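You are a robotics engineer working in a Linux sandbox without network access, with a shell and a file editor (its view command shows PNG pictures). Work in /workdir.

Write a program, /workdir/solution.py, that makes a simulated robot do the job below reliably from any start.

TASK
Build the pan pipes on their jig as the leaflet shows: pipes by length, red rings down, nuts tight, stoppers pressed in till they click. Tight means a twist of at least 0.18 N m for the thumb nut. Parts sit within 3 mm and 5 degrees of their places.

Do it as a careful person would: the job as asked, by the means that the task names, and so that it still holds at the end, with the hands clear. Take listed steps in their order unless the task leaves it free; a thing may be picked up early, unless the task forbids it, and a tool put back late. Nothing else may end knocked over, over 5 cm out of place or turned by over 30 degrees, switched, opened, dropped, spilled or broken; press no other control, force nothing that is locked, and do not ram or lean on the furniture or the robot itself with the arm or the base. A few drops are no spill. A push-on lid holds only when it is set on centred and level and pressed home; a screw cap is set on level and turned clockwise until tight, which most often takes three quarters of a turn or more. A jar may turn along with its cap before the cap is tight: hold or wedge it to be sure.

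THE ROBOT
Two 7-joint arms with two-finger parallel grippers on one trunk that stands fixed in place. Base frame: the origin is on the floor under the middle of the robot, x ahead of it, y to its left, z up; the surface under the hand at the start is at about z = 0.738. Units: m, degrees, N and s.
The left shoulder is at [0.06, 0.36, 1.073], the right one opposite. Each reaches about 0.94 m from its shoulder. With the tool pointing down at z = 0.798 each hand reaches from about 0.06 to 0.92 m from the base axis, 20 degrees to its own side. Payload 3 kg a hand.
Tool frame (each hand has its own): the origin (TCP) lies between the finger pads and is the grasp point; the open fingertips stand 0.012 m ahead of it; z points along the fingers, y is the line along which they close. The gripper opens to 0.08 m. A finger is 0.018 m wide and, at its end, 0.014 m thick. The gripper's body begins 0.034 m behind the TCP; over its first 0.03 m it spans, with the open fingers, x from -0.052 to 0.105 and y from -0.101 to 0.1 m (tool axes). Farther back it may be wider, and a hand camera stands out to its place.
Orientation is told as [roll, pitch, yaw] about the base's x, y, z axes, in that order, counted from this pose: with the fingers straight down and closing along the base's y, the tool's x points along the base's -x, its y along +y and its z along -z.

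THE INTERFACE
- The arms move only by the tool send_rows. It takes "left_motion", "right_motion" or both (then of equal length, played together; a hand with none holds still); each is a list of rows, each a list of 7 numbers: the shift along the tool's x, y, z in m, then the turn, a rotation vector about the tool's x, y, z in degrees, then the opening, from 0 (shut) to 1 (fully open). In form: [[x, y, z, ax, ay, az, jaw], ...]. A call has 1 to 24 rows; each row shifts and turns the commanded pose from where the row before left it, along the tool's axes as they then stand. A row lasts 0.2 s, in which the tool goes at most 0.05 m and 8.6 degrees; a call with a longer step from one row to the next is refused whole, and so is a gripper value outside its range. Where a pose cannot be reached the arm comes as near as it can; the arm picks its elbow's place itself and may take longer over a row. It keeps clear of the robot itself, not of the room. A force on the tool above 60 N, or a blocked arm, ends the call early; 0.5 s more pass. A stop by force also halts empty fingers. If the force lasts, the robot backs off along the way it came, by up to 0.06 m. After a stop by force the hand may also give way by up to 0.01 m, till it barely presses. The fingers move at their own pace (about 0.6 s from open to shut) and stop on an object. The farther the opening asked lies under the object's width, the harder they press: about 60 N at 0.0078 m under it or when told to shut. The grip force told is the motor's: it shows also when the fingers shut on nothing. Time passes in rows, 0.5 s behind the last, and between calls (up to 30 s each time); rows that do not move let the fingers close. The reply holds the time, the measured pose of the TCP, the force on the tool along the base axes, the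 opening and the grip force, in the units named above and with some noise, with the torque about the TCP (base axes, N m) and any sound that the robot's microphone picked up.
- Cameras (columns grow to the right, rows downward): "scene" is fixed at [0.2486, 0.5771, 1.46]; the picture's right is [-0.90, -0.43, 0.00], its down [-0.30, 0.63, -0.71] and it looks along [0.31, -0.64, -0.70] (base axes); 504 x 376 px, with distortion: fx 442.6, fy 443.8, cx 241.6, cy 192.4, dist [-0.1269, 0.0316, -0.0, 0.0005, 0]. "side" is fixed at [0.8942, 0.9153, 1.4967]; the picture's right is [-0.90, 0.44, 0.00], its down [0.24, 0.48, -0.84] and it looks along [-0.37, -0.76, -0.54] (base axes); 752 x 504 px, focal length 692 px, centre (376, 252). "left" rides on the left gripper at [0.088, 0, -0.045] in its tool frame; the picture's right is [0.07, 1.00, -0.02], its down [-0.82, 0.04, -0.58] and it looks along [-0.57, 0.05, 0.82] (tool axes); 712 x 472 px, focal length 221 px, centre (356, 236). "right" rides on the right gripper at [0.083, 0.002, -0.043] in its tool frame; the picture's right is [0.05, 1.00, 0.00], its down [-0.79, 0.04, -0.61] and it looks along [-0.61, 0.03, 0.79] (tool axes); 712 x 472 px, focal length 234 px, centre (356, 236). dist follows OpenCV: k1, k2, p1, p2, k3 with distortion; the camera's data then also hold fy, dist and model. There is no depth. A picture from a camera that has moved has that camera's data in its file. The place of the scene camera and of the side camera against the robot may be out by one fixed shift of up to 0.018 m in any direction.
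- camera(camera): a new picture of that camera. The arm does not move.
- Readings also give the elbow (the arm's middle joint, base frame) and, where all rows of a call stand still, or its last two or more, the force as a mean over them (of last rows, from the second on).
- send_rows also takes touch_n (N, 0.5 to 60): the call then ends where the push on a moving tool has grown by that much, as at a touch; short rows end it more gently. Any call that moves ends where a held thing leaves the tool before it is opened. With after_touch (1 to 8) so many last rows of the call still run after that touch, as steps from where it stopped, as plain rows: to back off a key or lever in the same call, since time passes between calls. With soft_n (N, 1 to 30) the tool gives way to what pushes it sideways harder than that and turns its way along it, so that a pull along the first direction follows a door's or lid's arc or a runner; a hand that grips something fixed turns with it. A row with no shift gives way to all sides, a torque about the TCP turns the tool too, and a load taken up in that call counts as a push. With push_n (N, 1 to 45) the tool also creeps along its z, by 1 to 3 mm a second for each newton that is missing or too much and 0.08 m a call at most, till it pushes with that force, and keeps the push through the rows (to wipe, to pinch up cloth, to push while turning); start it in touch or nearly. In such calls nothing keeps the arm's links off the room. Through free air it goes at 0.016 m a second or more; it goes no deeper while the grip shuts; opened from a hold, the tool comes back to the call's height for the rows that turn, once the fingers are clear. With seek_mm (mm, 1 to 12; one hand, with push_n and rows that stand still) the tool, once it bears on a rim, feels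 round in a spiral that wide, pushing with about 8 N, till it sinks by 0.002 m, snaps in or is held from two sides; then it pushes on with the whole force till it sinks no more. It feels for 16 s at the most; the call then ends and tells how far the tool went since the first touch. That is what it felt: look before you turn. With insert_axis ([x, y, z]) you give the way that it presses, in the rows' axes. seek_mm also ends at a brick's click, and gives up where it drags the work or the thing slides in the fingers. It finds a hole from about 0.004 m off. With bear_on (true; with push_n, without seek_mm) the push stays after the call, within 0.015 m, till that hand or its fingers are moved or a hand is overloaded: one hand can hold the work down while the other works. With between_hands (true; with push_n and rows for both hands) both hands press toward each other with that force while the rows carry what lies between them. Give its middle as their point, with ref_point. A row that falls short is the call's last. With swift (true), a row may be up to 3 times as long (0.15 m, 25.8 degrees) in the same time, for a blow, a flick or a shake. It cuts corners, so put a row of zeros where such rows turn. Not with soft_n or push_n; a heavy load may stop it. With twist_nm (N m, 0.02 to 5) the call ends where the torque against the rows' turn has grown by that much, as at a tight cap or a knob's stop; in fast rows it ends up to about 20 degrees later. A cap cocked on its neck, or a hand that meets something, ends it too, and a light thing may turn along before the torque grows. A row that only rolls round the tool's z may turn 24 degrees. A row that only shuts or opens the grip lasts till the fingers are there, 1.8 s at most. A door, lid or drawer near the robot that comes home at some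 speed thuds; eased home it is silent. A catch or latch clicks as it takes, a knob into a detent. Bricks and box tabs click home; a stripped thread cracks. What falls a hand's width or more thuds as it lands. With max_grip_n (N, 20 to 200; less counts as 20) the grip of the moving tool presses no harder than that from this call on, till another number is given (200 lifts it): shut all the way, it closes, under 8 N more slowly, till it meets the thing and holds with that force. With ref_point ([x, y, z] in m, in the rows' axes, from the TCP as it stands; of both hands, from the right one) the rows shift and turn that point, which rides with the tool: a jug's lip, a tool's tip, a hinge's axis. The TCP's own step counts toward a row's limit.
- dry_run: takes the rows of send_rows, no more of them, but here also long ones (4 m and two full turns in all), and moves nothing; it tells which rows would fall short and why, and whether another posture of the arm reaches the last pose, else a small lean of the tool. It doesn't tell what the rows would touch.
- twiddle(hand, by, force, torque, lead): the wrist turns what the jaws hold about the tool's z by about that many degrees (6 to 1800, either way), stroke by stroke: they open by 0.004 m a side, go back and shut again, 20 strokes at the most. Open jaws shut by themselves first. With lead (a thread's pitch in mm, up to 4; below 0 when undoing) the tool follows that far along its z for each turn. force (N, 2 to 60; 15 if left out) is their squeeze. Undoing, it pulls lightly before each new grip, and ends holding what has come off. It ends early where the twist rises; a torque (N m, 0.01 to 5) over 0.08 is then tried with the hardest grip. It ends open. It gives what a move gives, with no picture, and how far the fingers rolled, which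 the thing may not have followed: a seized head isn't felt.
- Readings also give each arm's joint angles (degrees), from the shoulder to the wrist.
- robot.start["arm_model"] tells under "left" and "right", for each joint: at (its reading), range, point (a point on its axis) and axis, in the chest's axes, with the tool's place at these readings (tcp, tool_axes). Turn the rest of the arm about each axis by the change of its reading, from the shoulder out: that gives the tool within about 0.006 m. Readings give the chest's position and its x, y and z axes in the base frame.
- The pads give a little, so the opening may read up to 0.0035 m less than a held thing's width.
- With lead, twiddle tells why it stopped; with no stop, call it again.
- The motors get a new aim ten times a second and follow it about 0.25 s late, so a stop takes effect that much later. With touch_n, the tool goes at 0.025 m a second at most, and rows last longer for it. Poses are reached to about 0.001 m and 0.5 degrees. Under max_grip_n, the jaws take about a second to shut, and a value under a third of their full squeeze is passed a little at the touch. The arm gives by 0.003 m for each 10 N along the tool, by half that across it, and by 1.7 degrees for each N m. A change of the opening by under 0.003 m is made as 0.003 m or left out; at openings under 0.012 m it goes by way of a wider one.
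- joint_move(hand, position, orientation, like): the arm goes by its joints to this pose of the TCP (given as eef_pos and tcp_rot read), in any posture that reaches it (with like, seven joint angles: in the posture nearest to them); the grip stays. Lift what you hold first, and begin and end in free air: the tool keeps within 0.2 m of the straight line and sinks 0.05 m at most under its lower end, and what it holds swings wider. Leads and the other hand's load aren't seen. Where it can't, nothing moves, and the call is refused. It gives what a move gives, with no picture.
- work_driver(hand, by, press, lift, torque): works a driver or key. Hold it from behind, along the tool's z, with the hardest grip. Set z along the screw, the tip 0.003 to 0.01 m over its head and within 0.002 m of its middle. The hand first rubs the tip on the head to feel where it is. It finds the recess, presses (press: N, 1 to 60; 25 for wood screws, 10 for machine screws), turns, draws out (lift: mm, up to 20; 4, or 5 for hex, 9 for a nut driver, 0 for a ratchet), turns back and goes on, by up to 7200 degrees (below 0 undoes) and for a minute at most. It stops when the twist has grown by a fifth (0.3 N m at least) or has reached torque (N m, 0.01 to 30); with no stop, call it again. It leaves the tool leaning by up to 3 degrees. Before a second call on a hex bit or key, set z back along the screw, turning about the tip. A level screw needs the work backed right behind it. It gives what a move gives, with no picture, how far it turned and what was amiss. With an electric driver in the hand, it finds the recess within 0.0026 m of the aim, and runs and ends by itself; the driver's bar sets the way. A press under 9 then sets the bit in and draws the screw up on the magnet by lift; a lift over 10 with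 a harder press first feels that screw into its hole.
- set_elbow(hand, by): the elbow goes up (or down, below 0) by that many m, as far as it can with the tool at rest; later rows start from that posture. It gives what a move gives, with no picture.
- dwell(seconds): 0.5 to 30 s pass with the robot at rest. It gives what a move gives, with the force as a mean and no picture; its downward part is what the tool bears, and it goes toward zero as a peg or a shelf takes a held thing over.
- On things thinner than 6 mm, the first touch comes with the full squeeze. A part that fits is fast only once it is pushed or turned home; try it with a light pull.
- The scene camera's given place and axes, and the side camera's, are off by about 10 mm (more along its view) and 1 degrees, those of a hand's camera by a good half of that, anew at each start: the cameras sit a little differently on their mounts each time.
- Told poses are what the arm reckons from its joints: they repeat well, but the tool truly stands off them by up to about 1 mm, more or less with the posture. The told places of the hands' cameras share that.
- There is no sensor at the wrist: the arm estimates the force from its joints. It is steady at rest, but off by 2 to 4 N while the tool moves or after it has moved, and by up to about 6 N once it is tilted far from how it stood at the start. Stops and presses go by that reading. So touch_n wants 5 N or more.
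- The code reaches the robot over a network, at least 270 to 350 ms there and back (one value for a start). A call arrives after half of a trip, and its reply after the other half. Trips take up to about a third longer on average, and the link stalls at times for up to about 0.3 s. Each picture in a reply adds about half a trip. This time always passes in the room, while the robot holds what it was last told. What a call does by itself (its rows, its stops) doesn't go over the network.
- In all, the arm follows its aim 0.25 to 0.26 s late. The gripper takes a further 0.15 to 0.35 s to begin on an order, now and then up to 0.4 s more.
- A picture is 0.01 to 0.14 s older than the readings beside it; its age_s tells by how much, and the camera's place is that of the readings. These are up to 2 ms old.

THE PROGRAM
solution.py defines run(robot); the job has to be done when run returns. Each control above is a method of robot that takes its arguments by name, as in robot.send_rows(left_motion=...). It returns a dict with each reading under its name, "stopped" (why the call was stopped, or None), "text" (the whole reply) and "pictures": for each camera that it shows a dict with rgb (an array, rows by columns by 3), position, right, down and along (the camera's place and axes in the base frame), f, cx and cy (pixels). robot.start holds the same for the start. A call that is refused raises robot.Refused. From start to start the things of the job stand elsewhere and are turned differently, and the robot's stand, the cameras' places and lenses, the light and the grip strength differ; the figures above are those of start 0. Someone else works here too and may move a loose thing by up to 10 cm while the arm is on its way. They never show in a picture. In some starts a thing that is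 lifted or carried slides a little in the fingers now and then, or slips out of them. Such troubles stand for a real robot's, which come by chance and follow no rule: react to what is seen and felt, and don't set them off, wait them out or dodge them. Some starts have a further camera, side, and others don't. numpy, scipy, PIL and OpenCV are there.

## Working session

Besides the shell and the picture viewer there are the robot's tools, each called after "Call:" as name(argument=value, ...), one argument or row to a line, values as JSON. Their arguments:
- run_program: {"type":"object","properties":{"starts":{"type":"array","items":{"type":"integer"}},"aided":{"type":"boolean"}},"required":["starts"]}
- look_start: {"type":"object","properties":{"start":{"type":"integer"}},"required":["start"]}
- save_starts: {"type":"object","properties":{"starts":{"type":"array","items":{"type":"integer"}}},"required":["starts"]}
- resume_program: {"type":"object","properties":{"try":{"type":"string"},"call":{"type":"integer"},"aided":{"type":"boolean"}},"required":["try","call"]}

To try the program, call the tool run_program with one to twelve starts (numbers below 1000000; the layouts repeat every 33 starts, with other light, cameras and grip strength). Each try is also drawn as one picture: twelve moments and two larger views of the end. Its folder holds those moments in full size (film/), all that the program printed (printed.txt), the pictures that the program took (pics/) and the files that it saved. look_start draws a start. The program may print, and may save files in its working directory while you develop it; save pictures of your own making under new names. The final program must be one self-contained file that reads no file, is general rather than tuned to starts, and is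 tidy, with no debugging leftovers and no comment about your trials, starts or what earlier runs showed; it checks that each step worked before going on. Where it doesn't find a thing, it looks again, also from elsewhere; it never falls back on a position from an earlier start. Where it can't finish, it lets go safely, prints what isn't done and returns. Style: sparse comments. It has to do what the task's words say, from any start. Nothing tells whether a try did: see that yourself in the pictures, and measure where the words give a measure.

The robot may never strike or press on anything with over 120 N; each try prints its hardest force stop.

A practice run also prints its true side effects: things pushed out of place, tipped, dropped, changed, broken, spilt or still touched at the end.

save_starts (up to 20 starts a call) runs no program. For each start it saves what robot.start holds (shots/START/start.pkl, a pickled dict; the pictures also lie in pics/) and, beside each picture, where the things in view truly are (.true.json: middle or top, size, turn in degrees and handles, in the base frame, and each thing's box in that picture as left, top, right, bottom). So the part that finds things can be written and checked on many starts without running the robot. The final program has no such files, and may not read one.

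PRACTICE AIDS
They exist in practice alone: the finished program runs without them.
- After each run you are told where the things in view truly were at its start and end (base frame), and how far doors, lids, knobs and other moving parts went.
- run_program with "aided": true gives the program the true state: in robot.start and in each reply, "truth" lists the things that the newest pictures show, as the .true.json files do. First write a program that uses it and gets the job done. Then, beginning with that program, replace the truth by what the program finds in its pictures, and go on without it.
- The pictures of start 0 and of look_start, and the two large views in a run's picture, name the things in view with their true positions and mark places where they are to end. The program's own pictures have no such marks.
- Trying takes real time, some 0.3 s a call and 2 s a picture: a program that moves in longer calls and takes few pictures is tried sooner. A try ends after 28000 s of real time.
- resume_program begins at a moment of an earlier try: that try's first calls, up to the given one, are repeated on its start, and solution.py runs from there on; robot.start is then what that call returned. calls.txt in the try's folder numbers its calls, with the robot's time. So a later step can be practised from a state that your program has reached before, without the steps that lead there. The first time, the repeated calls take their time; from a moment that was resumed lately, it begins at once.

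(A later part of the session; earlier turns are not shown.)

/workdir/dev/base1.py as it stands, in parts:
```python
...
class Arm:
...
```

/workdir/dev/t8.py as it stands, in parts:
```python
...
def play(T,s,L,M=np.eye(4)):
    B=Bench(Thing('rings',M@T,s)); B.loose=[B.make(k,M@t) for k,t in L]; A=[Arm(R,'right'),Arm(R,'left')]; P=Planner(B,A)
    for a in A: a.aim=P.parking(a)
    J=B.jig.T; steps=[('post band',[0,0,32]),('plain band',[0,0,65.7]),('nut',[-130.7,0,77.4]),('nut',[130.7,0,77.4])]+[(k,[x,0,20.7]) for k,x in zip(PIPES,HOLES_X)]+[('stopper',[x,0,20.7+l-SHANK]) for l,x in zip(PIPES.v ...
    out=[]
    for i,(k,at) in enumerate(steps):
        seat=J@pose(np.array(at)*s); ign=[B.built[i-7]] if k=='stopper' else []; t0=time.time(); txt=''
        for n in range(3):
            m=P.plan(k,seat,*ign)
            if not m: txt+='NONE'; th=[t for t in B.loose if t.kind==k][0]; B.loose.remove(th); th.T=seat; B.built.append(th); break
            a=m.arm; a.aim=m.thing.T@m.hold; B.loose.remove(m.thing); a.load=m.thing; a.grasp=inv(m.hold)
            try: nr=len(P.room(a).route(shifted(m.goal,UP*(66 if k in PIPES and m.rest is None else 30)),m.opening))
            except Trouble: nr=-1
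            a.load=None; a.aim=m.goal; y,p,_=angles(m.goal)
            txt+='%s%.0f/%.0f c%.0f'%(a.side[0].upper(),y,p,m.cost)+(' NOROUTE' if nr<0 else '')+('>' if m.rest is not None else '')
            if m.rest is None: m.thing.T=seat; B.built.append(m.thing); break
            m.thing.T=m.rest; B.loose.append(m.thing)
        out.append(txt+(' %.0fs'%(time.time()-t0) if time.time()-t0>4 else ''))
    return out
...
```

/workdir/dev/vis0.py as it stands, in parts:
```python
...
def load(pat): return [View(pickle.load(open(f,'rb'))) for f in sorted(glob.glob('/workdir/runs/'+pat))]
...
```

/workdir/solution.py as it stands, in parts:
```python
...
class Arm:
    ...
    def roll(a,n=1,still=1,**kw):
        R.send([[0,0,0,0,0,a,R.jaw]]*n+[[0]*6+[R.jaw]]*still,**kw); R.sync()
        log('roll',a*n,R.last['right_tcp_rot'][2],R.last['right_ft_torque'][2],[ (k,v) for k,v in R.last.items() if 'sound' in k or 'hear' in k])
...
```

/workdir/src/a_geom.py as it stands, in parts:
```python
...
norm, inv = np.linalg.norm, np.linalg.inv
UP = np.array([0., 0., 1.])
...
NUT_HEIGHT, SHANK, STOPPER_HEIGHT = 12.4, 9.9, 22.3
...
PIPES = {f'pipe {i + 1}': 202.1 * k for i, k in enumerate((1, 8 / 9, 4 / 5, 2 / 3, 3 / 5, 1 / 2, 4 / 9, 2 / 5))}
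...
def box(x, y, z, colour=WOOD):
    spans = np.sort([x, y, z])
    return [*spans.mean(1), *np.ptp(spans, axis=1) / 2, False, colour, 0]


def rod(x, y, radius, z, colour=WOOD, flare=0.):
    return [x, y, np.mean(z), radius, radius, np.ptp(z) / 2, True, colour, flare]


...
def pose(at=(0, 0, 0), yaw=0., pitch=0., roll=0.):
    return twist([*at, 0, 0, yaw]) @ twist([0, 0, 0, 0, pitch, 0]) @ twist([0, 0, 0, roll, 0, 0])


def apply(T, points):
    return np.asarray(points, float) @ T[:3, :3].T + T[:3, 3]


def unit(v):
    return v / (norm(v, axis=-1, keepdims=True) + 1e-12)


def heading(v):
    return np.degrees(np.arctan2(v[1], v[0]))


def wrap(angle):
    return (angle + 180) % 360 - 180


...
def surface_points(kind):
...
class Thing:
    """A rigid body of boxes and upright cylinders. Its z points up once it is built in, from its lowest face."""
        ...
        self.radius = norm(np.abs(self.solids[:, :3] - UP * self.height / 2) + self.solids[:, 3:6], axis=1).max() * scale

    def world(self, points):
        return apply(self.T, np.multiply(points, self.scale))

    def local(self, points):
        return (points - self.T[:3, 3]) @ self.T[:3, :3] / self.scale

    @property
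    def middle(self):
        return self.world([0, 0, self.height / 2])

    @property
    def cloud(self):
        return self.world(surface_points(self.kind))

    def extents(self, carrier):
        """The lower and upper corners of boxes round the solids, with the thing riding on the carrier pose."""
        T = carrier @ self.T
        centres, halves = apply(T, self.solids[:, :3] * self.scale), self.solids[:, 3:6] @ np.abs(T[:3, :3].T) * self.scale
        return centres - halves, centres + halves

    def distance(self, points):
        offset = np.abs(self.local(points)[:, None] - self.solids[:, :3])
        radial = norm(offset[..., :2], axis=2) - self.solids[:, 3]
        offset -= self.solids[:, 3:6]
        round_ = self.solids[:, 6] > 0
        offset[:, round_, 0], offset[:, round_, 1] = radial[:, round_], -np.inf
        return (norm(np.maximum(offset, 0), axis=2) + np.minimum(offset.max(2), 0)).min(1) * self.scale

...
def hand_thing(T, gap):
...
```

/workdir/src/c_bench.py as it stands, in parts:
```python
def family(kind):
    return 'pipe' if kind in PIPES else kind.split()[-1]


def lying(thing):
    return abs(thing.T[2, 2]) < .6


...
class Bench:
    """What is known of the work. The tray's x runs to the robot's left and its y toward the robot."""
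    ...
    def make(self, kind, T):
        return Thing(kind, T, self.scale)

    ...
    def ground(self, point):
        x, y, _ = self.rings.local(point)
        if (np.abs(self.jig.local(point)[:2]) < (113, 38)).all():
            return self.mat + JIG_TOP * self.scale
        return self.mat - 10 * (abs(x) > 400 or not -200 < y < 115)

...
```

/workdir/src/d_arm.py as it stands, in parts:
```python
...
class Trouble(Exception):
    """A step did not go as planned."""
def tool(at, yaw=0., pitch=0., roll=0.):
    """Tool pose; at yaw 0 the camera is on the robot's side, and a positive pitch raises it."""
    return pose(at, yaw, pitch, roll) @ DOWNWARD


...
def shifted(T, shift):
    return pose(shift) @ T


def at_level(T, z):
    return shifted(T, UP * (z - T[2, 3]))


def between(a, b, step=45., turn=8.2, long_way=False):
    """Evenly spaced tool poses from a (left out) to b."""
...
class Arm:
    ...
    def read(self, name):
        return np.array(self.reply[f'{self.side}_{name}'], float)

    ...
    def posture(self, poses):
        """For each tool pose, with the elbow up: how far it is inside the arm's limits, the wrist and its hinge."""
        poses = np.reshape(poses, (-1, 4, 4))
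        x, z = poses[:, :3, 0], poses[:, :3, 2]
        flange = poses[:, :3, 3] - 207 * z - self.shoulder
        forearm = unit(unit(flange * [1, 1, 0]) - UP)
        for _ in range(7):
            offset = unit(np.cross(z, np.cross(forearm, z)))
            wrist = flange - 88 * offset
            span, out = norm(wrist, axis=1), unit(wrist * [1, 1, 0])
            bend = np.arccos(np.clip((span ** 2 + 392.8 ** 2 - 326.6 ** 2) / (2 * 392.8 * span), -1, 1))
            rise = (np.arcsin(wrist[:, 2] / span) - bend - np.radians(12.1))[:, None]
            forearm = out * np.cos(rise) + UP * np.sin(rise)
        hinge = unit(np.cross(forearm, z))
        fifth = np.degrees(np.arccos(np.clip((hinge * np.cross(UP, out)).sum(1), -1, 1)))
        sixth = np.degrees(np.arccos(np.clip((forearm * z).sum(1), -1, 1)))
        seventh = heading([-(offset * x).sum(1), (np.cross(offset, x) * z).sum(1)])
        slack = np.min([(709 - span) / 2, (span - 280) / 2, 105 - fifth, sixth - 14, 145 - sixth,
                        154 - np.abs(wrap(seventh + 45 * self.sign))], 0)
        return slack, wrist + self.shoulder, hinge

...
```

View /tmp/m.png

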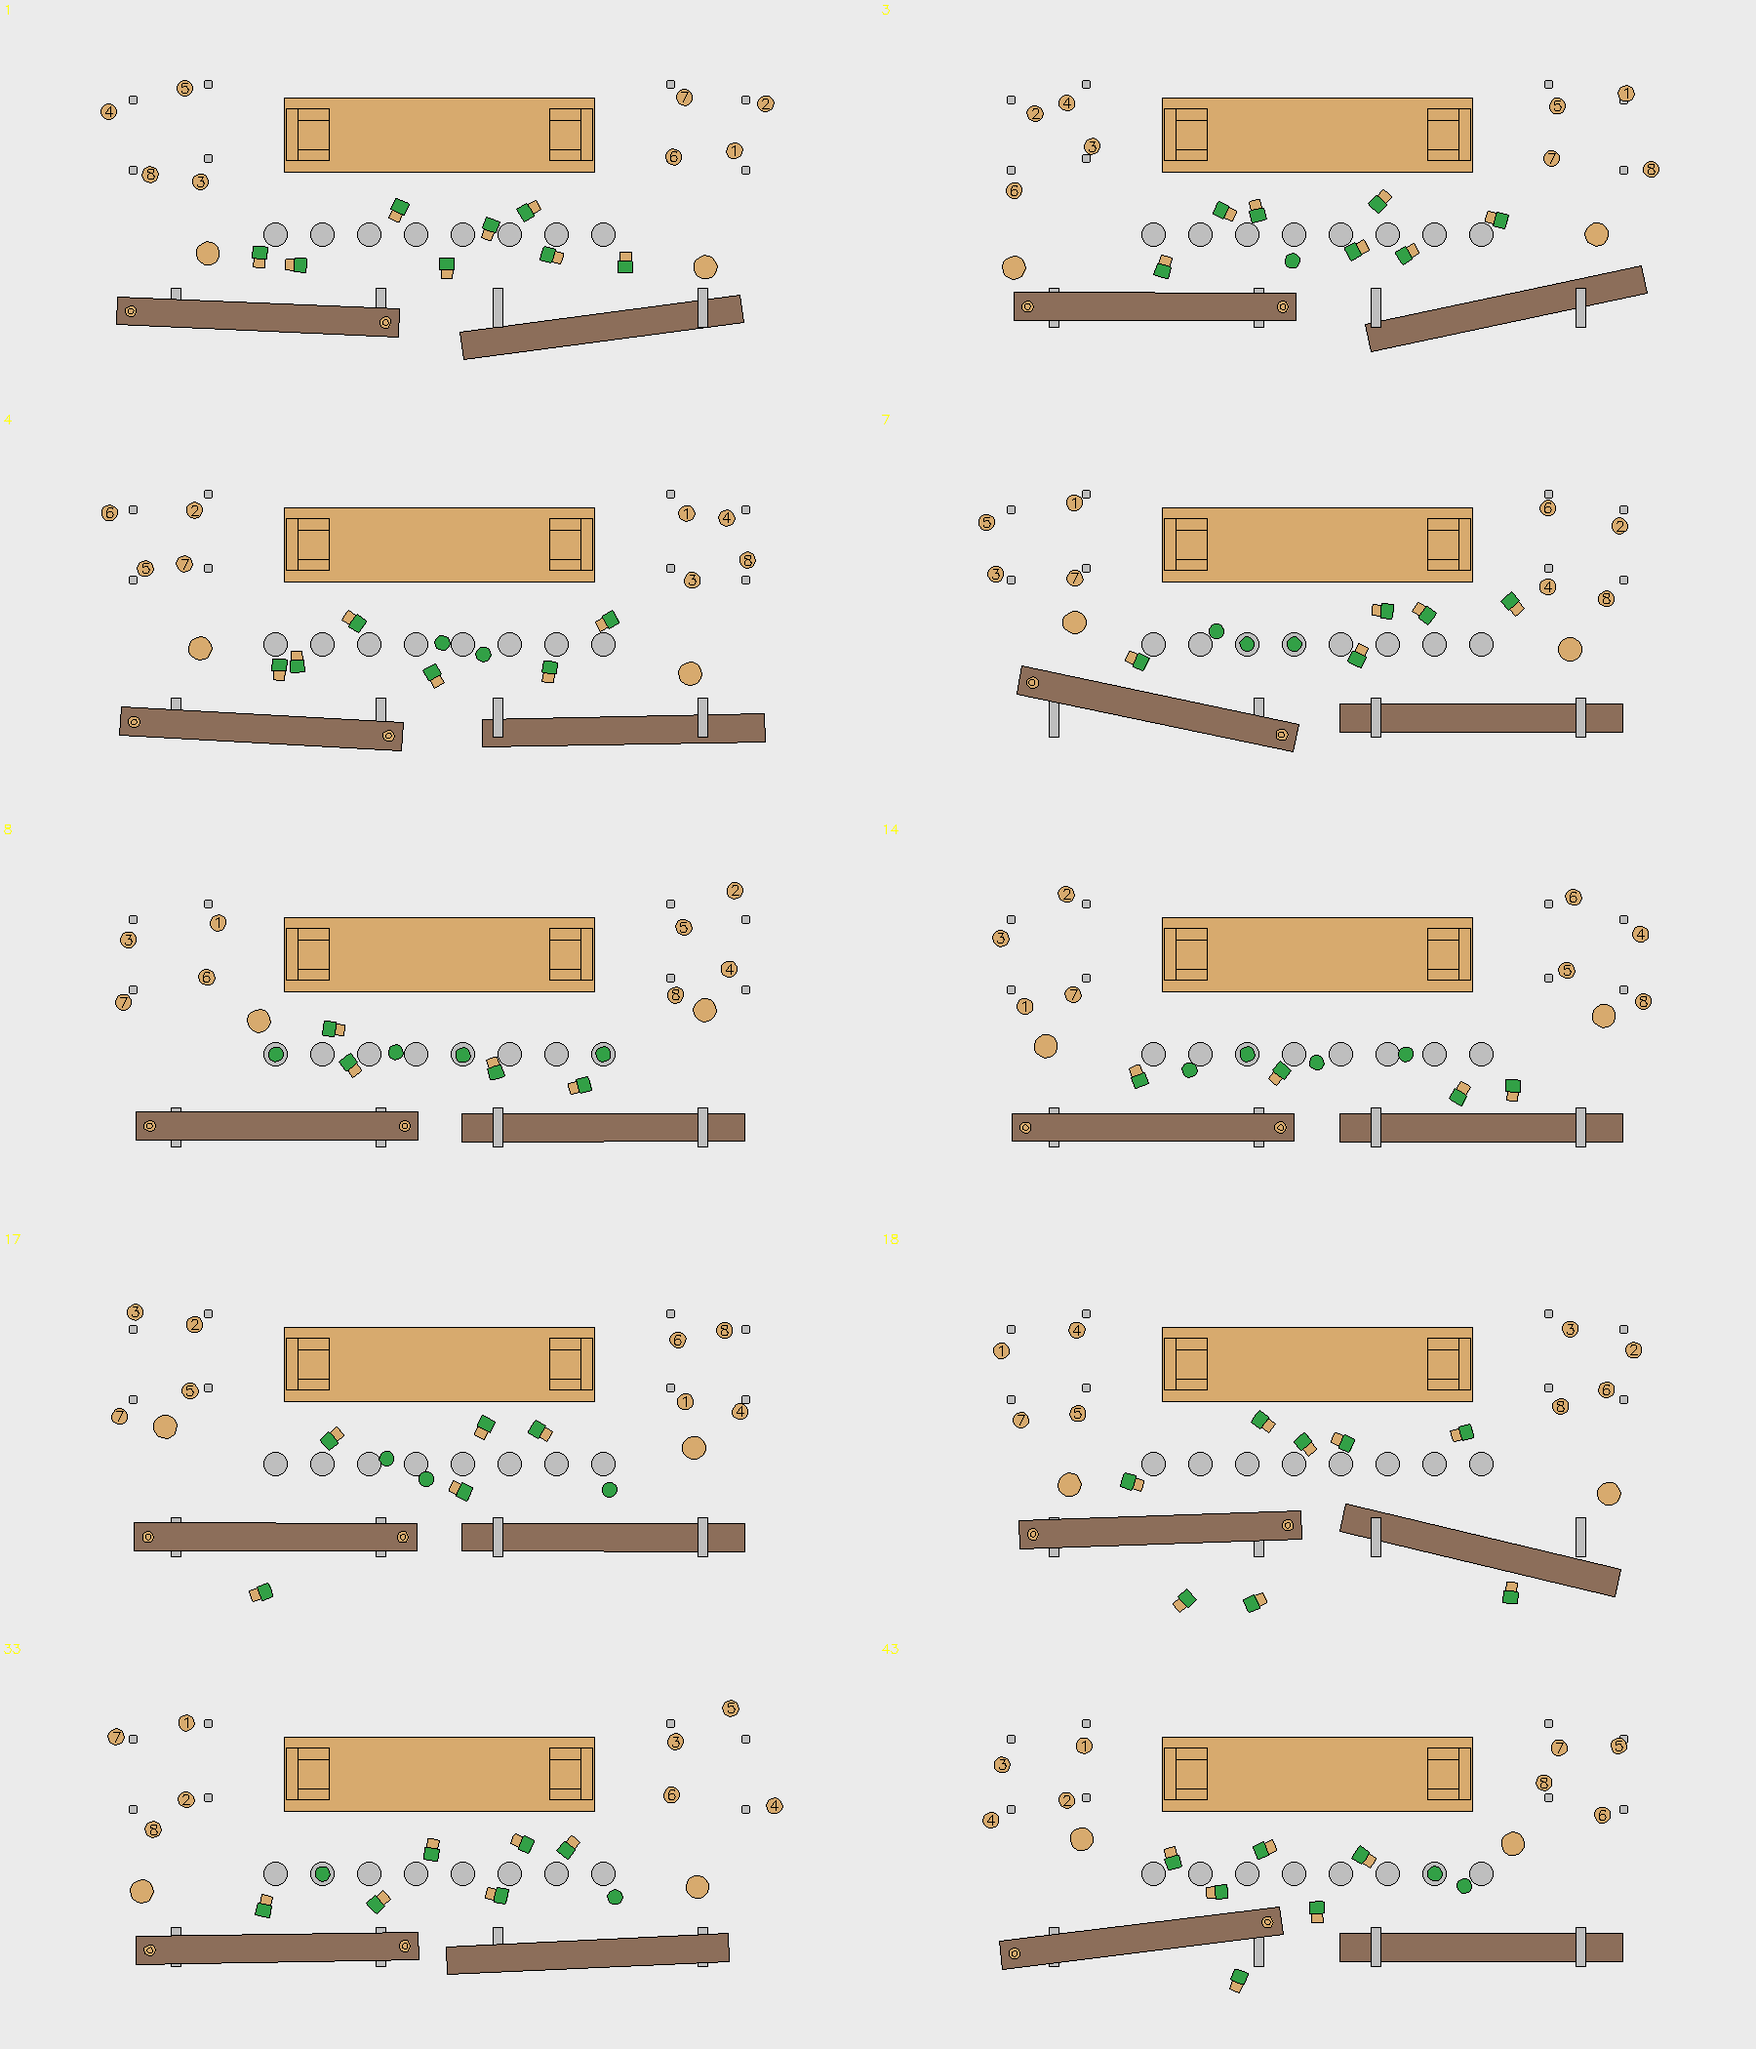

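```bash
cd /workdir/src && cat > e_plan.py <<'E'
# hold: the tool's pose on the thing; builds: whether the thing can be built in when it is held so.
Style = namedtuple('Style', 'cost hold width builds')
Move = namedtuple('Move', 'cost arm thing hold opening goal rest')
ALL_ROUND = np.array([pose(yaw=yaw) for yaw in range(0, 360, 15)])


@lru_cache
def styles(kind, scale, stance):
    """The ways to take a thing that stands (stance 1), lies (0) or stands on its head (-1), best first."""
    name, top, found = family(kind), Thing(kind, np.eye(4)).height * scale, []
    if name == 'band':
        for x, z in itertools.product((0, 23, -23, 46, -46), (8, 10.5, 13.6)):
            found.append(Style(abs(x) / 8 + z / 2 - 4, tool([x, 0, z]), 28.6 * scale, True))
    elif name == 'nut':
        found.append(Style(0, tool([0, 0, 14.3]), 24.6 * scale, True))
    elif name == 'pipe' and stance:
        for (pitch, cost), depth in itertools.product(((0, 0), (-18, 2), (35, 8)), (15, 5)):
            found.append(Style(cost + 5 - depth / 3, tool([0, 0, top - depth], 0, pitch), 16.8 * scale, True))
    elif name == 'pipe':
        for depth in (14, 22):
            found.append(Style(0, tool([-8, 0, top - depth], 0, -45), 16.8 * scale, False))
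        for share, yaw in itertools.product((.5, .35, .65), (0, 180)):
            found.append(Style(abs(share - .5) * 20, pose(pitch=-90) @ tool([top * share, 0, 5.6], yaw), 16.8 * scale, False))
    elif stance > 0:
        for pitch in (0, -15):
            found.append(Style(-pitch / 2, tool([0, 0, 10.2 * scale + 13.4 - pitch / 9], 0, pitch), 16.6 * scale, True))
    elif stance < 0:
        found.append(Style(0, pose(pitch=180) @ tool([0, 0, 16 - STOPPER_HEIGHT * scale], 0, -20), 16.6 * scale, False))
    else:
        for pitch in (-48, -43):
            found.append(Style(3, tool([-8, 0, SHANK * scale + 9], 0, pitch), 16.6 * scale, True))
        for yaw, x, z, pitch in itertools.product(range(0, 360, 15), (0, -3, 3, -6, 6), (5.2, 14.4), (0, -12, -23)):
            level = pose(pitch=-93) @ pose([14 * scale, 0, 0], yaw)
            across = apply(inv(level), surface_points(kind) * scale)[:, 1]
            cost = abs(x) + 3 * (z - 5.2) - pitch / 5 + abs(wrap(2 * yaw)) / 60 + abs(wrap(4 * yaw)) / 25
            hold = level @ tool([x, (across.max() + across.min()) / 2, z - pitch / 9], 0, pitch)
            found.append(Style(cost, hold, np.ptp(across) + 1.2, False))
    return sorted(found, key=lambda style: style.cost)


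def cheapest(options):
    return min(filter(None, options), key=lambda option: option[0], default=None)


class Room:
    """The obstacles for one arm, as points."""

    def __init__(self, bench, arm, parked, ignore=()):
        self.bench, self.arm = bench, arm
        clouds = [thing.cloud(1.8 if thing.kind in PIPES and thing in bench.loose and not lying(thing) else 1)
                  for thing in bench.things if thing not in [*ignore, arm.load]]
        edge = [(x, y, 0) for x in range(-400, 401, 6) for y in (113, 107, 101, 95, 80, 60)]
        other_hand = parked[:3, 3] + list(itertools.product(range(-100, 101, 25), range(-100, 101, 25), (0, 60, 120)))
        self.points = np.vstack(clouds + [bench.rings.world(edge), other_hand])
        heights = range(0, 241, 20)
        self.bounds = bench.rings.world([(x, -255, z) for x in range(-480, 481, 20) for z in heights]
                                        + [(x, y, z) for x in (480, -480) for y in range(-255, 150, 20) for z in heights])

    def gaps(self, poses, opening, points):
        """For each pose in turn, how far the hand, its load and the wrist stay from the points, up to 20."""
        bodies = [hand_thing(np.eye(4), opening)]
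        if self.arm.load:
            bodies.append(Thing(self.arm.load.kind, self.arm.grasp, self.arm.load.scale))
        for T, _, wrist, hinge in zip(poses, *self.arm.posture(poses)):
            offsets = points[points[:, 2] > wrist[2] - 150] - wrist
            found = [norm(offsets - np.outer(np.clip(offsets @ hinge, -70, 70), hinge), axis=1) - 60, [20]]
            for body in bodies:
                low, high = body.extents(T)
                near = points[((points > low.min(0) - 20) & (points < high.max(0) + 20)).all(1)]
                near = near[((near[:, None] > low - 20) & (near[:, None] < high + 20)).all(2).any(1)]
                found.append(body.distance(apply(inv(T), near)))
            yield np.concatenate(found).min()

    def costs(self, poses, opening):
        """How tight each pose is for the hand and the arm; infinite where it cannot be taken."""
        hand, slack = hand_thing(np.eye(4), opening), self.arm.posture(poses)[0]
        fair = (slack > 0) & [hand.extents(T)[0][:, 2].min() > self.bench.ground(T[:3, 3]) - 1 for T in poses]
        costs = np.full(len(poses), np.inf)
        if fair.any():
            gaps, bounds = (np.array(list(self.gaps(poses[fair], opening, p))) for p in (self.points, self.bounds))
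            costs[fair] = (np.where(gaps > .3, 20 / (1 + np.abs(gaps)), np.inf) + 2 * np.maximum(10 - bounds, 0)
                           + 30 / (2 + slack[fair]))
        return costs

    def route(self, goal, opening):
        """Up, across and down, as low and as straight as the obstacles and the arm allow."""
        start, arm = self.arm.aim, self.arm
        side = np.cross(UP, unit(goal[:3, 3] - start[:3, 3] + [1e-3, 0, 0]))
        at_goal = next(self.gaps([goal], opening, self.points))
        for margin, bend, rise, long_way in itertools.product((15, 8), (0, 70, -70, 140, -140), range(0, 261, 20),
                                                              (False, True)):
            high = max(start[2, 3], goal[2, 3]) + rise
            a, b = at_level(start, high), at_level(goal, high)
            across = [a] + between(a, b, 14 if bend else 30, 4 if bend else 8.2, long_way)
            across = [shifted(T, unit(side) * bend * np.sin(share))
                      for T, share in zip(across, np.linspace(0, np.pi, len(across)))]
            places = np.array(across)[:, :3, 3]
            needs = np.minimum(margin, at_goal - 1 + .3 * norm(places - b[:3, 3], axis=1))
            if (arm.posture(across)[0].min() > -3 and norm(np.diff(places, axis=0), axis=1).max() < 49
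                    and all(gap > need for gap, need in zip(self.gaps(across, opening, self.points), needs))):
                up = between(start, a, 30) + [a] if high > start[2, 3] + 1 else []
                down = [b] + between(b, goal, 25) if high > goal[2, 3] + 1 else [goal]
                return up + across[1:-1] + between(across[-2], b, 12) + down
        raise Trouble(f'no free way for the {arm.side} arm')


class Planner:
    def __init__(self, bench, arms):
        self.bench, self.arms = bench, arms
        self.random, self.whim, self.chosen = np.random.default_rng(0), 0., {}

    def parking(self, arm):
        x, y, z = self.bench.rings.world([400 * arm.sign, 170, 350])
        return tool([np.clip(x, 390, 450), np.clip(y * arm.sign, 250, 480) * arm.sign, z])

    def room(self, arm, *ignore):
        return Room(self.bench, arm, self.parking(next(a for a in self.arms if a is not arm)), ignore)

    def choose(self, room, poses, opening):
        """The cheapest of the poses that close level and point down, with its cost; after a failure the choice varies."""
        poses = poses[(np.abs(poses[:, 2, 1]) < .06) & (poses[:, 2, 2] < -.6)]
        if not len(poses):
            return None
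        turns = np.abs(wrap(heading(poses[:, :2, 1].T) - heading(room.arm.aim[:3, 1])))
        costs = room.costs(poses, opening) + turns / 90 + self.whim * self.random.random(len(poses))
        return (costs.min(), poses[costs.argmin()]) if np.isfinite(costs.min()) else None

    def recall(self, room, poses, opening):
        key = room.arm, poses.tobytes(), opening
        if key not in self.chosen:
            self.chosen[key] = self.choose(room, poses, opening)
        return self.chosen[key]

    def sweep(self, arm, at, *ignore):
        """The yaw from which the hand can turn farthest clockwise about that point, and how far."""
        room, yaws = self.room(arm, *self.bench.built, *ignore), np.arange(0, 360, 10)
        poses = np.array([tool(at, yaw) for yaw in yaws])
        free = (arm.posture(poses)[0] > 0) & (np.array(list(room.gaps(poses, 34, room.points))) > 3)
        runs = [np.argmin([*np.roll(free[::-1], i + 1), False]) * 10 - 10 for i in range(len(yaws))]
        stroke = min(max(runs) // 30 * 30, 210)
        return yaws[np.argmax(runs)] - (max(runs) - stroke) / 2, stroke

    def picks(self, room, poses, width):
        for extra, cost in ((3.5, 8), (6, 3), (12, 0)):
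            best = self.recall(room, poses, width + extra)
            if not best:
                return
            yield best[0] + cost, best[1], width + extra

    def carry(self, things, target, building, ignore=()):
        """The best way for one arm to take one of the things to the target pose."""
        best = None
        for thing, arm in itertools.product(things, self.arms):
            room = self.room(arm, thing, *ignore)
            turns = ALL_ROUND[::12] if family(thing.kind) == 'band' else ALL_ROUND
            for style in styles(thing.kind, thing.scale, 0 if lying(thing) else np.sign(thing.T[2, 2])):
                if best and best.cost < style.cost + 4:
                    break
                holds = turns @ style.hold
                pick = (style.builds or not building) and cheapest(self.picks(room, thing.T @ holds, style.width))
                goal = pick and self.recall(room, target @ holds, style.width + 5)
                if goal and building and thing.kind == 'nut':
                    yaw, stroke = self.sweep(arm, goal[1][:3, 3], *ignore)
                    goal = stroke >= 60 and (900 / stroke, tool(goal[1][:3, 3], yaw))
                if goal:
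                    cost = style.cost + pick[0] + goal[0] + self.whim * self.random.random()
                    move = Move(cost, arm, thing, inv(thing.T) @ pick[1], pick[2], goal[1], None if building else target)
                    best = cheapest([best, move])
        return best

    def rests(self, thing, flat):
        """Copies of the thing on free spots of the mat, lying or standing."""
        bench = self.bench
        if family(thing.kind) == 'band':
            poses = [pose([x, y, 7.6]) for x in (0, -60, 60, -165, 165) for y in (75, 65, 85)]
        else:
            poses = [pose([x, y, 8.1 * flat], yaw, flat * (93 if thing.kind == 'stopper' else 90))
                     @ pose(-UP * flat * thing.height / 2)
                     for x in (0, -110, 110, -165, 165, -220, 220) for y in (45, 65)
                     for yaw in (range(0, 360, 30) if flat else [0])]
        others = np.vstack([other.cloud() for other in bench.things if other is not thing])
        others = others[others[:, 2] > bench.mat + (9 if family(thing.kind) == 'band' else 0)]
        rests = [bench.make(thing.kind, bench.rings.T @ T) for T in poses]
        return [rest for rest in rests
                if rest.distance(others[norm(others - rest.middle, axis=1) < rest.radius + 20]).min(initial=20) > 16]

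    def detour(self, thing, seat, ignore):
        """A move that puts the thing down where it can be taken anew and built in."""
        onward = [move for rest in self.rests(thing, thing.kind == 'stopper' and thing.T[2, 2] < .6)
                  if (move := self.carry([rest], seat, True, [thing, *ignore]))]
        onward.sort(key=lambda move: move.cost + norm(move.thing.middle - thing.middle) / 100)
        tipped = pose([-8.5, 0, 6], pitch=22) @ pose(-6 * UP) if thing.T[2, 2] < -.6 else np.eye(4)
        for later in onward[:12]:
            if move := self.carry([thing], later.thing.T @ tipped, False):
                return move._replace(rest=later.thing.T)
        if onward and thing.kind in PIPES and lying(thing):
            for rest in self.rests(thing, True):
                if self.carry([rest], onward[0].thing.T, False, [thing]) and (move := self.carry([thing], rest.T, False)):
                    return move

    def clearing(self, things, seat):
        """A move that takes a loose pipe out of the way to the things or their seat."""
        def nearness(other):
            return norm((np.array([seat[:3, 3]] + [thing.middle for thing in things]) - other.middle)[:, :2], axis=1).min()

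        pipes = [t for t in self.bench.loose if t.kind in PIPES and t not in things and nearness(t) < 140]
        for pipe in sorted(pipes, key=lambda t: (not self.carry(things, seat, True, [t]), nearness(t))):
            for rest in self.rests(pipe, lying(pipe)):
                if nearness(rest) > 150 and (move := self.carry([pipe], rest.T, False)):
                    return move

    def plan(self, kind, seat, *ignore):
        self.chosen.clear()
        things = [thing for thing in self.bench.loose if thing.kind == kind]
        best = self.carry(things, seat, True, ignore)
        for thing in things:
            if best and best.cost < 30:
                break
            best = cheapest([best, self.detour(thing, seat, ignore)])
        return best or self.clearing(things, seat)
E
python3 - <<'E'
a=open('a_geom.py').read()
a=a.replace('''    @property
    def cloud(self):
        return self.world(surface_points(self.kind))
''','''    def cloud(self, swell=1.):
        return self.world(surface_points(self.kind) * [swell, swell, 1])
''')
a=a.replace('''    spans = np.sort([x, y, z])
    return [*spans.mean(1), *np.ptp(spans, axis=1) / 2, False, colour, 0]
''','''    return [*((a + b) / 2 for a, b in (x, y, z)), *(abs(a - b) / 2 for a, b in (x, y, z)), False, colour, 0]
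''').replace("return [x, y, np.mean(z), radius, radius, np.ptp(z) / 2, True, colour, flare]","return [x, y, sum(z) / 2, radius, radius, (z[1] - z[0]) / 2, True, colour, flare]")
open('a_geom.py','w').write(a)
d=open('d_arm.py').read()
d=d.replace("offset = unit(np.cross(z, np.cross(forearm, z)))","offset = unit(forearm - z * (forearm * z).sum(1, keepdims=True))")
open('d_arm.py','w').write(d)
t=open('../dev/t8.py').read()
t=t.replace("for n in range(3):","for n in range(5):").replace("txt+='%s%.0f/%.0f c%.0f'%(","txt+=(m.thing.kind+':' if m.thing.kind!=k else '')+'%s%.0f/%.0f c%.0f'%(")
open('../dev/t8.py','w').write(t)
E
cd ../dev; export OMP_NUM_THREADS=1; (timeout 550 python3 t8.py 1 3 7 17 33 > /tmp/o1 2>&1 & timeout 550 python3 t8.py 4 8 14 18 43 > /tmp/o2 2>&1; wait); cat /tmp/o1 /tmp/o2
```

```text
1 [626.  11.] | R95/0 c11, L-85/0 c11, R170/0 c9, L85/0 c14 
    R50/-18 c8, R95/-18 c9, L-85/0 c10, L-115/0 c13, L-115/0 c9, R95/-18 c8, R95/0 c9, L-115/0 c22 
    L-100/-48 c9, R95/-48 c24, R5/0 c10>R95/-48 c9 5s, L-85/-23 c21>R95/-48 c9 16s, R-160/0 c21>R95/-43 c11 25s, R170/0 c20>R110/-43 c12 21s, L-115/-12 c32>R95/-48 c10 19s, R5/0 c47>R95/-48 c9 12s
3 [511. -90.] | R83/0 c15, L-97/0 c9, R165/0 c8 NOROUTE, pipe 8:R158/0 c9>pipe 7:R158/-18 c11>pipe 3:L-97/0 c5>pipe 4:L-67/35 c13>NONE 6s 
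    R158/0 c4, L-82/0 c9, L-97/0 c8, R83/-18 c11, R83/-18 c9, R83/-18 c8, L-127/0 c9, R83/0 c11 
    L-127/0 c6, R83/-48 c9, L128/0 c27>R83/-48 c9 15s, L-157/-12 c22>R83/-48 c9 15s, L8/-12 c23>R83/-43 c9 20s, L128/0 c32>R98/-43 c10 25s, R128/-12 c39>R98/-48 c10 20s, R113/0 c26>R83/-48 c10 9s
7 [488.  -6.] | R90/0 c12, L-90/0 c10, pipe 7:L-90/0 c8>pipe 4:L-90/0 c5>R175/0 c8 5s, L75/0 c10 NOROUTE 
    L45/0 c4, R90/-18 c9, L-90/0 c10, R90/-18 c12, L-60/0 c9, R90/-18 c9, L-60/0 c9, R90/0 c11 
    R90/0 c10, R90/0 c12, R90/0 c14, L62/30 c24>R90/-48 c11 10s, L45/0 c29>R90/-43 c11 9s, L135/-12 c19>R105/-43 c12 9s, L-0/0 c9>R105/-48 c9 6s, R90/0 c18>R90/-48 c10 6s
17 [509.  22.] | R91/0 c11, L-89/0 c11, pipe 5:R151/-18 c8>pipe 7:L-134/0 c7>L15/0 c14 4s, pipe 1:R151/0 c4>pipe 4:R-134/-18 c8>L75/0 c9 NOROUTE 
    R-164/0 c4, L-89/0 c10, L-89/0 c9, R91/-18 c12, R91/-18 c8, R91/-18 c8, L-119/0 c9, R91/0 c10 
    L-119/0 c6, R91/0 c14, R91/0 c14, R94/45 c19>R91/-48 c9 8s, L16/-12 c28>R91/-43 c9 12s, R94/45 c22>R106/-43 c10 8s, R16/0 c20>R91/-43 c12 9s, R76/0 c19>R91/-43 c11 6s
33 [505. -12.] | R82/0 c14, L-98/0 c10, L-20/0 c10 NOROUTE, L70/0 c24 
    L37/0 c4, R82/-18 c9, R82/-18 c8, R82/-18 c12, R82/-18 c12, R82/-18 c9, L-68/0 c10, L-68/0 c13 
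    L-68/0 c6, R82/-48 c9, R82/0 c11, R85/45 c28>R82/-48 c9 8s, R112/-48 c24, L172/0 c20>R97/-43 c10 9s, L112/-12 c26>R97/-48 c9 12s, R82/0 c20>R82/-43 c11 9s
4 [608.  55.] | R104/0 c14, L-76/0 c9, R70/0 c10, L85/0 c16 
    R59/-18 c7, L-61/0 c10, R104/-18 c10, R104/-18 c11, L-46/0 c8, L-46/0 c11, L-46/0 c9, R104/0 c9 
    L-46/0 c12, L-76/0 c13, R104/0 c18>R104/-43 c13 7s, R-46/0 c29>R89/-48 c13 8s, L-16/0 c14>R104/-43 c12 5s, R104/0 c22>R89/-43 c12 6s, R74/0 c21>R89/-48 c11 6s, R-166/0 c16>R104/-48 c11 6s
8 [ 500. -123.] | R85/0 c13, L-95/0 c10, R160/0 c8, pipe 8:R115/35 c14>pipe 4:R115/0 c6>pipe 5:R115/0 c6>pipe 1:L-95/0 c4>pipe 6:R115/0 c5> 6s 
    L-95/0 c4, R100/0 c10, L-95/0 c8, R85/-18 c10, L-65/0 c9, R85/-18 c9, R85/-18 c9 NOROUTE, R85/0 c12 
    R85/0 c14, L-65/0 c14, L-65/0 c16, L-65/0 c18, R100/-43 c18, R-99/48 c27>R130/-43 c14 7s, R84/3 c21>R100/-48 c14 15s, R84/3 c36>R100/-48 c14 8s
14 [591. -26.] | R85/0 c11, L-95/0 c10, pipe 8:R85/0 c6>R165/0 c13, pipe 1:L-95/0 c4>L80/0 c13 
    L40/0 c4, L-95/0 c10, L-95/0 c8, R85/-18 c12, R85/-18 c8, R85/0 c9, L-65/0 c10, R85/0 c9 
    L-65/0 c10, R85/-48 c11, R85/0 c13, R85/0 c14, R85/0 c15, R100/-43 c16, L-5/0 c24>R100/-48 c9 7s, R100/0 c19>R85/-43 c10 7s
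18 [582. 123.] | R97/0 c17, L-83/0 c11, L35/0 c8 NOROUTE, L7/0 c21>L80/0 c20 
    L52/0 c4, R82/-18 c12, R97/-18 c10, L-53/0 c13, L-53/0 c9, R97/-18 c8, L-53/0 c9, R97/0 c9 
    L-83/-48 c12, R97/-48 c15, R98/3 c22>R97/-48 c9 9s, L-23/0 c28>R97/-48 c9 8s, R7/-12 c20>R97/-43 c12 6s, L95/30 c21>R97/-43 c11 6s, R98/7 c23>R97/-48 c10 8s, R112/-23 c28>R97/-43 c10 9s
43 [ 432. -208.] | L-104/0 c15, L-104/0 c9 NOROUTE, pipe 2:R1/0 c5>R150/0 c8, pipe 8:R-179/-18 c12>pipe 6:R-179/-18 c8>NONE 
    R-179/0 c4, L-104/0 c9, L-104/0 c8, R76/-18 c13, R76/-18 c9, R76/0 c10, R76/-18 c11, R76/0 c12 
    L-104/0 c11 NOROUTE, L-104/0 c17 NOROUTE, L-14/-23 c20>R76/-48 c9 12s, L-103/-27 c29>R76/-48 c9 14s, L1/0 c26>R76/-43 c10 12s, R-149/-23 c24>R91/-43 c13 13s, R-77/33 c29>R76/-43 c12 13s, L-74/-23 c35>R76/-48 c9 9s
```

```bash
cd /workdir/dev && export OMP_NUM_THREADS=1 && cat > t9.py <<'E'
from t8 import *
for st in (3,8,33):
    T,s,L=bench(st); B=Bench(Thing('rings',T,s)); B.loose=[B.make(k,t) for k,t in L if 'band' not in k]; A=[Arm(R,'right'),Arm(R,'left')]; P=Planner(B,A)
    J=B.jig.T; B.built+=[B.make('post band',J@pose([0,0,32*s])),B.make('plain band',J@pose([0,0,65.7*s]))]
    for a in A: a.aim=P.parking(a)
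    print(st,[P.parking(a)[:3,3] for a in A])
    for a in A:
        for n in [t for t in B.loose if t.kind=='nut']:
            room=P.room(a,n); ps=n.T@ALL_ROUND@tool([0,0,14.3])
            print(a.side,'nut',n.middle.round(),'\n  slack',a.posture(ps)[0].round(),'\n  gaps',np.round(list(room.gaps(ps,28,room.points))))
        for x in (-130.7,130.7):
            at=(J@pose([x*s,0,92]))[:3,3]; print(a.side,'post',at.round(),P.sweep(a,at))
E
python3 t9.py
```

```text
3 [array([ 390.  , -473.07, 1107.33]), array([ 390.  ,  332.99, 1107.33])]
right nut [ 478. -378.  759.] 
  slack [ -5.  -5.  -5.  -5.  -5.  -5.  -5.  -5.  -5.  -5.  -5.  -5.  -5.  -5. -14. -23.  -8.  -5.  -5.  -5.  -5.  -5.  -5.  -5.] 
  gaps [ 20.   6. -15. -18. -11.  10.   2. -17. -20. -18. -15.   5.  -3. -21. -20. -18. -11.  10.   2. -17. -20.  -3.  17.  20.]
right nut [513. 228. 759.] 
  slack [ 24.  24.  24.  24.  24.  24.  24.  24.  24.  24.  24.  24.  24.  24.  24.  24.  11.  -4. -19. -18.  -3.  12.  24.  24.] 
  gaps [ 12.   8.   4.   2.  -4. -21. -21.  -6.   2.   3.  -7. -20. -21.  -8.   4.   2.  -4. -21. -21.  -6.   2.   3.   7.  11.]
right post [ 599. -233.  844.] (np.float64(165.0), 210)
right post [629.  30. 844.] (np.float64(150.0), np.int64(120))
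left nut [ 478. -378.  759.] 
  slack [-29. -29. -29. -29. -29. -29. -29. -29. -29. -29. -29. -29. -29. -29. -29. -29. -29. -29. -29. -29. -29. -29. -29. -29.] 
  gaps [ 20.   6. -15. -18. -11.  10.   2. -17. -20. -18. -15.   5.  -3. -21. -20. -18. -11.  10.   2. -17. -20.  -3.  17.  20.]
left nut [513. 228. 759.] 
  slack [  0.   0.   0.   0.   0.   0.   0. -12. -25. -10.   0.   0.   0.   0.   0.   0.   0.   0.   0.   0.   0.   0.   0.   0.] 
  gaps [ 12.   8.   4.   2.  -4. -21. -21.  -6.   2.   3.  -7. -20. -21.  -8.   4.   2.  -4. -21. -21.  -6.   2.   3.   7.  11.]
left post [ 599. -233.  844.] (np.float64(-10.0), np.int64(-30))
left post [629.  30. 844.] (np.float64(65.0), np.int64(30))
8 [array([ 390.  , -480.  , 1103.71]), array([ 390.  ,  308.  , 1103.71])]
right nut [553.  66. 746.] 
  slack [ 19.  19.  19.  19.  19.  19.  19.  19.  19.  19.  19.  19.  19.  19.  19.  15.  -0. -15. -22.  -7.   8.  19.  19.  19.] 
  gaps [ 15.   3. -13. -20. -14.   3.  -1.  -7. -22. -22. -22.  -0.  -7. -20. -18. -20. -18.  -1.  -1.  -4. -17. -21. -17.  -0.]
right nut [ 522. -409.  746.] 
  slack [ -2.  -2.  -2.  -2.  -2.  -2.  -2.  -2.  -2.  -2.  -2.  -2.  -2.  -2. -17. -20.  -5.  -2.  -2.  -2.  -2.  -2.  -2.  -2.] 
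  gaps [-17. -12. -16. -21. -21. -18. -18. -19. -20. -20. -22. -20. -21. -21. -15. -21. -21. -18. -18. -19. -20. -20. -21. -20.]
right post [ 595. -268.  831.] (np.float64(160.0), 210)
right post [619.   3. 831.] (np.float64(125.0), np.int64(120))
left nut [553.  66. 746.] 
  slack [ 10.  10.  10.  10.  10.   3. -12. -25. -10.   5.  10.  10.  10.  10.  10.  10.  10.  10.  10.  10.  10.  10.  10.  10.] 
  gaps [ 15.   3. -13. -20. -14.   3.  -1.  -7. -22. -22. -22.  -0.  -7. -20. -18. -20. -18.  -1.  -1.  -4. -17. -21. -17.  -0.]
left nut [ 522. -409.  746.] 
  slack [-54. -54. -54. -54. -54. -54. -54. -54. -54. -54. -54. -54. -54. -54. -54. -54. -54. -54. -54. -54. -54. -54. -54. -54.] 
  gaps [-17. -12. -16. -21. -21. -18. -18. -19. -20. -20. -22. -20. -21. -21. -15. -21. -21. -18. -18. -19. -20. -20. -21. -20.]
left post [ 595. -268.  831.] (np.float64(-10.0), np.int64(-30))
left post [619.   3. 831.] (np.float64(65.0), np.int64(60))
33 [array([ 390.  , -377.67, 1090.37]), array([ 392.2 ,  397.69, 1090.37])]
right nut [ 457. -267.  754.] 
  slack [ -7.  -7.  -7.  -7.  -7.  -7.  -7.  -7.  -7.  -7.  -7.  -7.  -7.  -7.  -7. -13. -24.  -9.  -7.  -7.  -7.  -7.  -7.  -7.] 
  gaps [ 20.  10.  -5.  -5.   5.   2. -17. -16. -17. -19.   0.  -3. -22. -22.  -5.  -5.   5.   2. -17. -16.   0.  18.  20.  20.]
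right nut [527. 286. 754.] 
  slack [ -4.  -4.  -4.  -4.  -4.  -4.  -4.  -4.  -4.  -4.  -4.  -4.  -4.  -4.  -4.  -4.  -4.  -4. -17. -20.  -5.  -4.  -4.  -4.] 
  gaps [ -4.   2.   7.  -9. -21. -19. -16.  -1.   5. -19. -20.  -8.  -4.   5.   7.  -9. -21. -19. -16.  -1.  10.  -2.  -5.  -4.]
right post [ 587. -152.  840.] (np.float64(345.0), np.int64(60))
right post [621. 101. 840.] (np.float64(185.0), 210)
left nut [ 457. -267.  754.] 
  slack [ 23.  23.  21.   6.  -9. -24. -13.   2.  17.  23.  23.  23.  23.  23.  23.  23.  23.  23.  23.  23.  23.  23.  23.  23.] 
  gaps [ 20.  10.  -5.  -5.   5.   2. -17. -16. -17. -19.   0.  -3. -22. -22.  -5.  -5.   5.   2. -17. -16.   0.  18.  20.  20.]
left nut [527. 286. 754.] 
  slack [  0.   0.   0.   0.   0.   0.   0.  -5. -20. -17.  -2.   0.   0.   0.   0.   0.   0.   0.   0.   0.   0.   0.   0.   0.] 
  gaps [ -4.   2.   7.  -9. -21. -19. -16.  -1.   5. -19. -20.  -8.  -4.   5.   7.  -9. -21. -19. -16.  -1.  10.  -2.  -5.  -4.]
left post [ 587. -152.  840.] (np.float64(340.0), np.int64(120))
left post [621. 101. 840.] (np.float64(70.0), np.int64(120))
```

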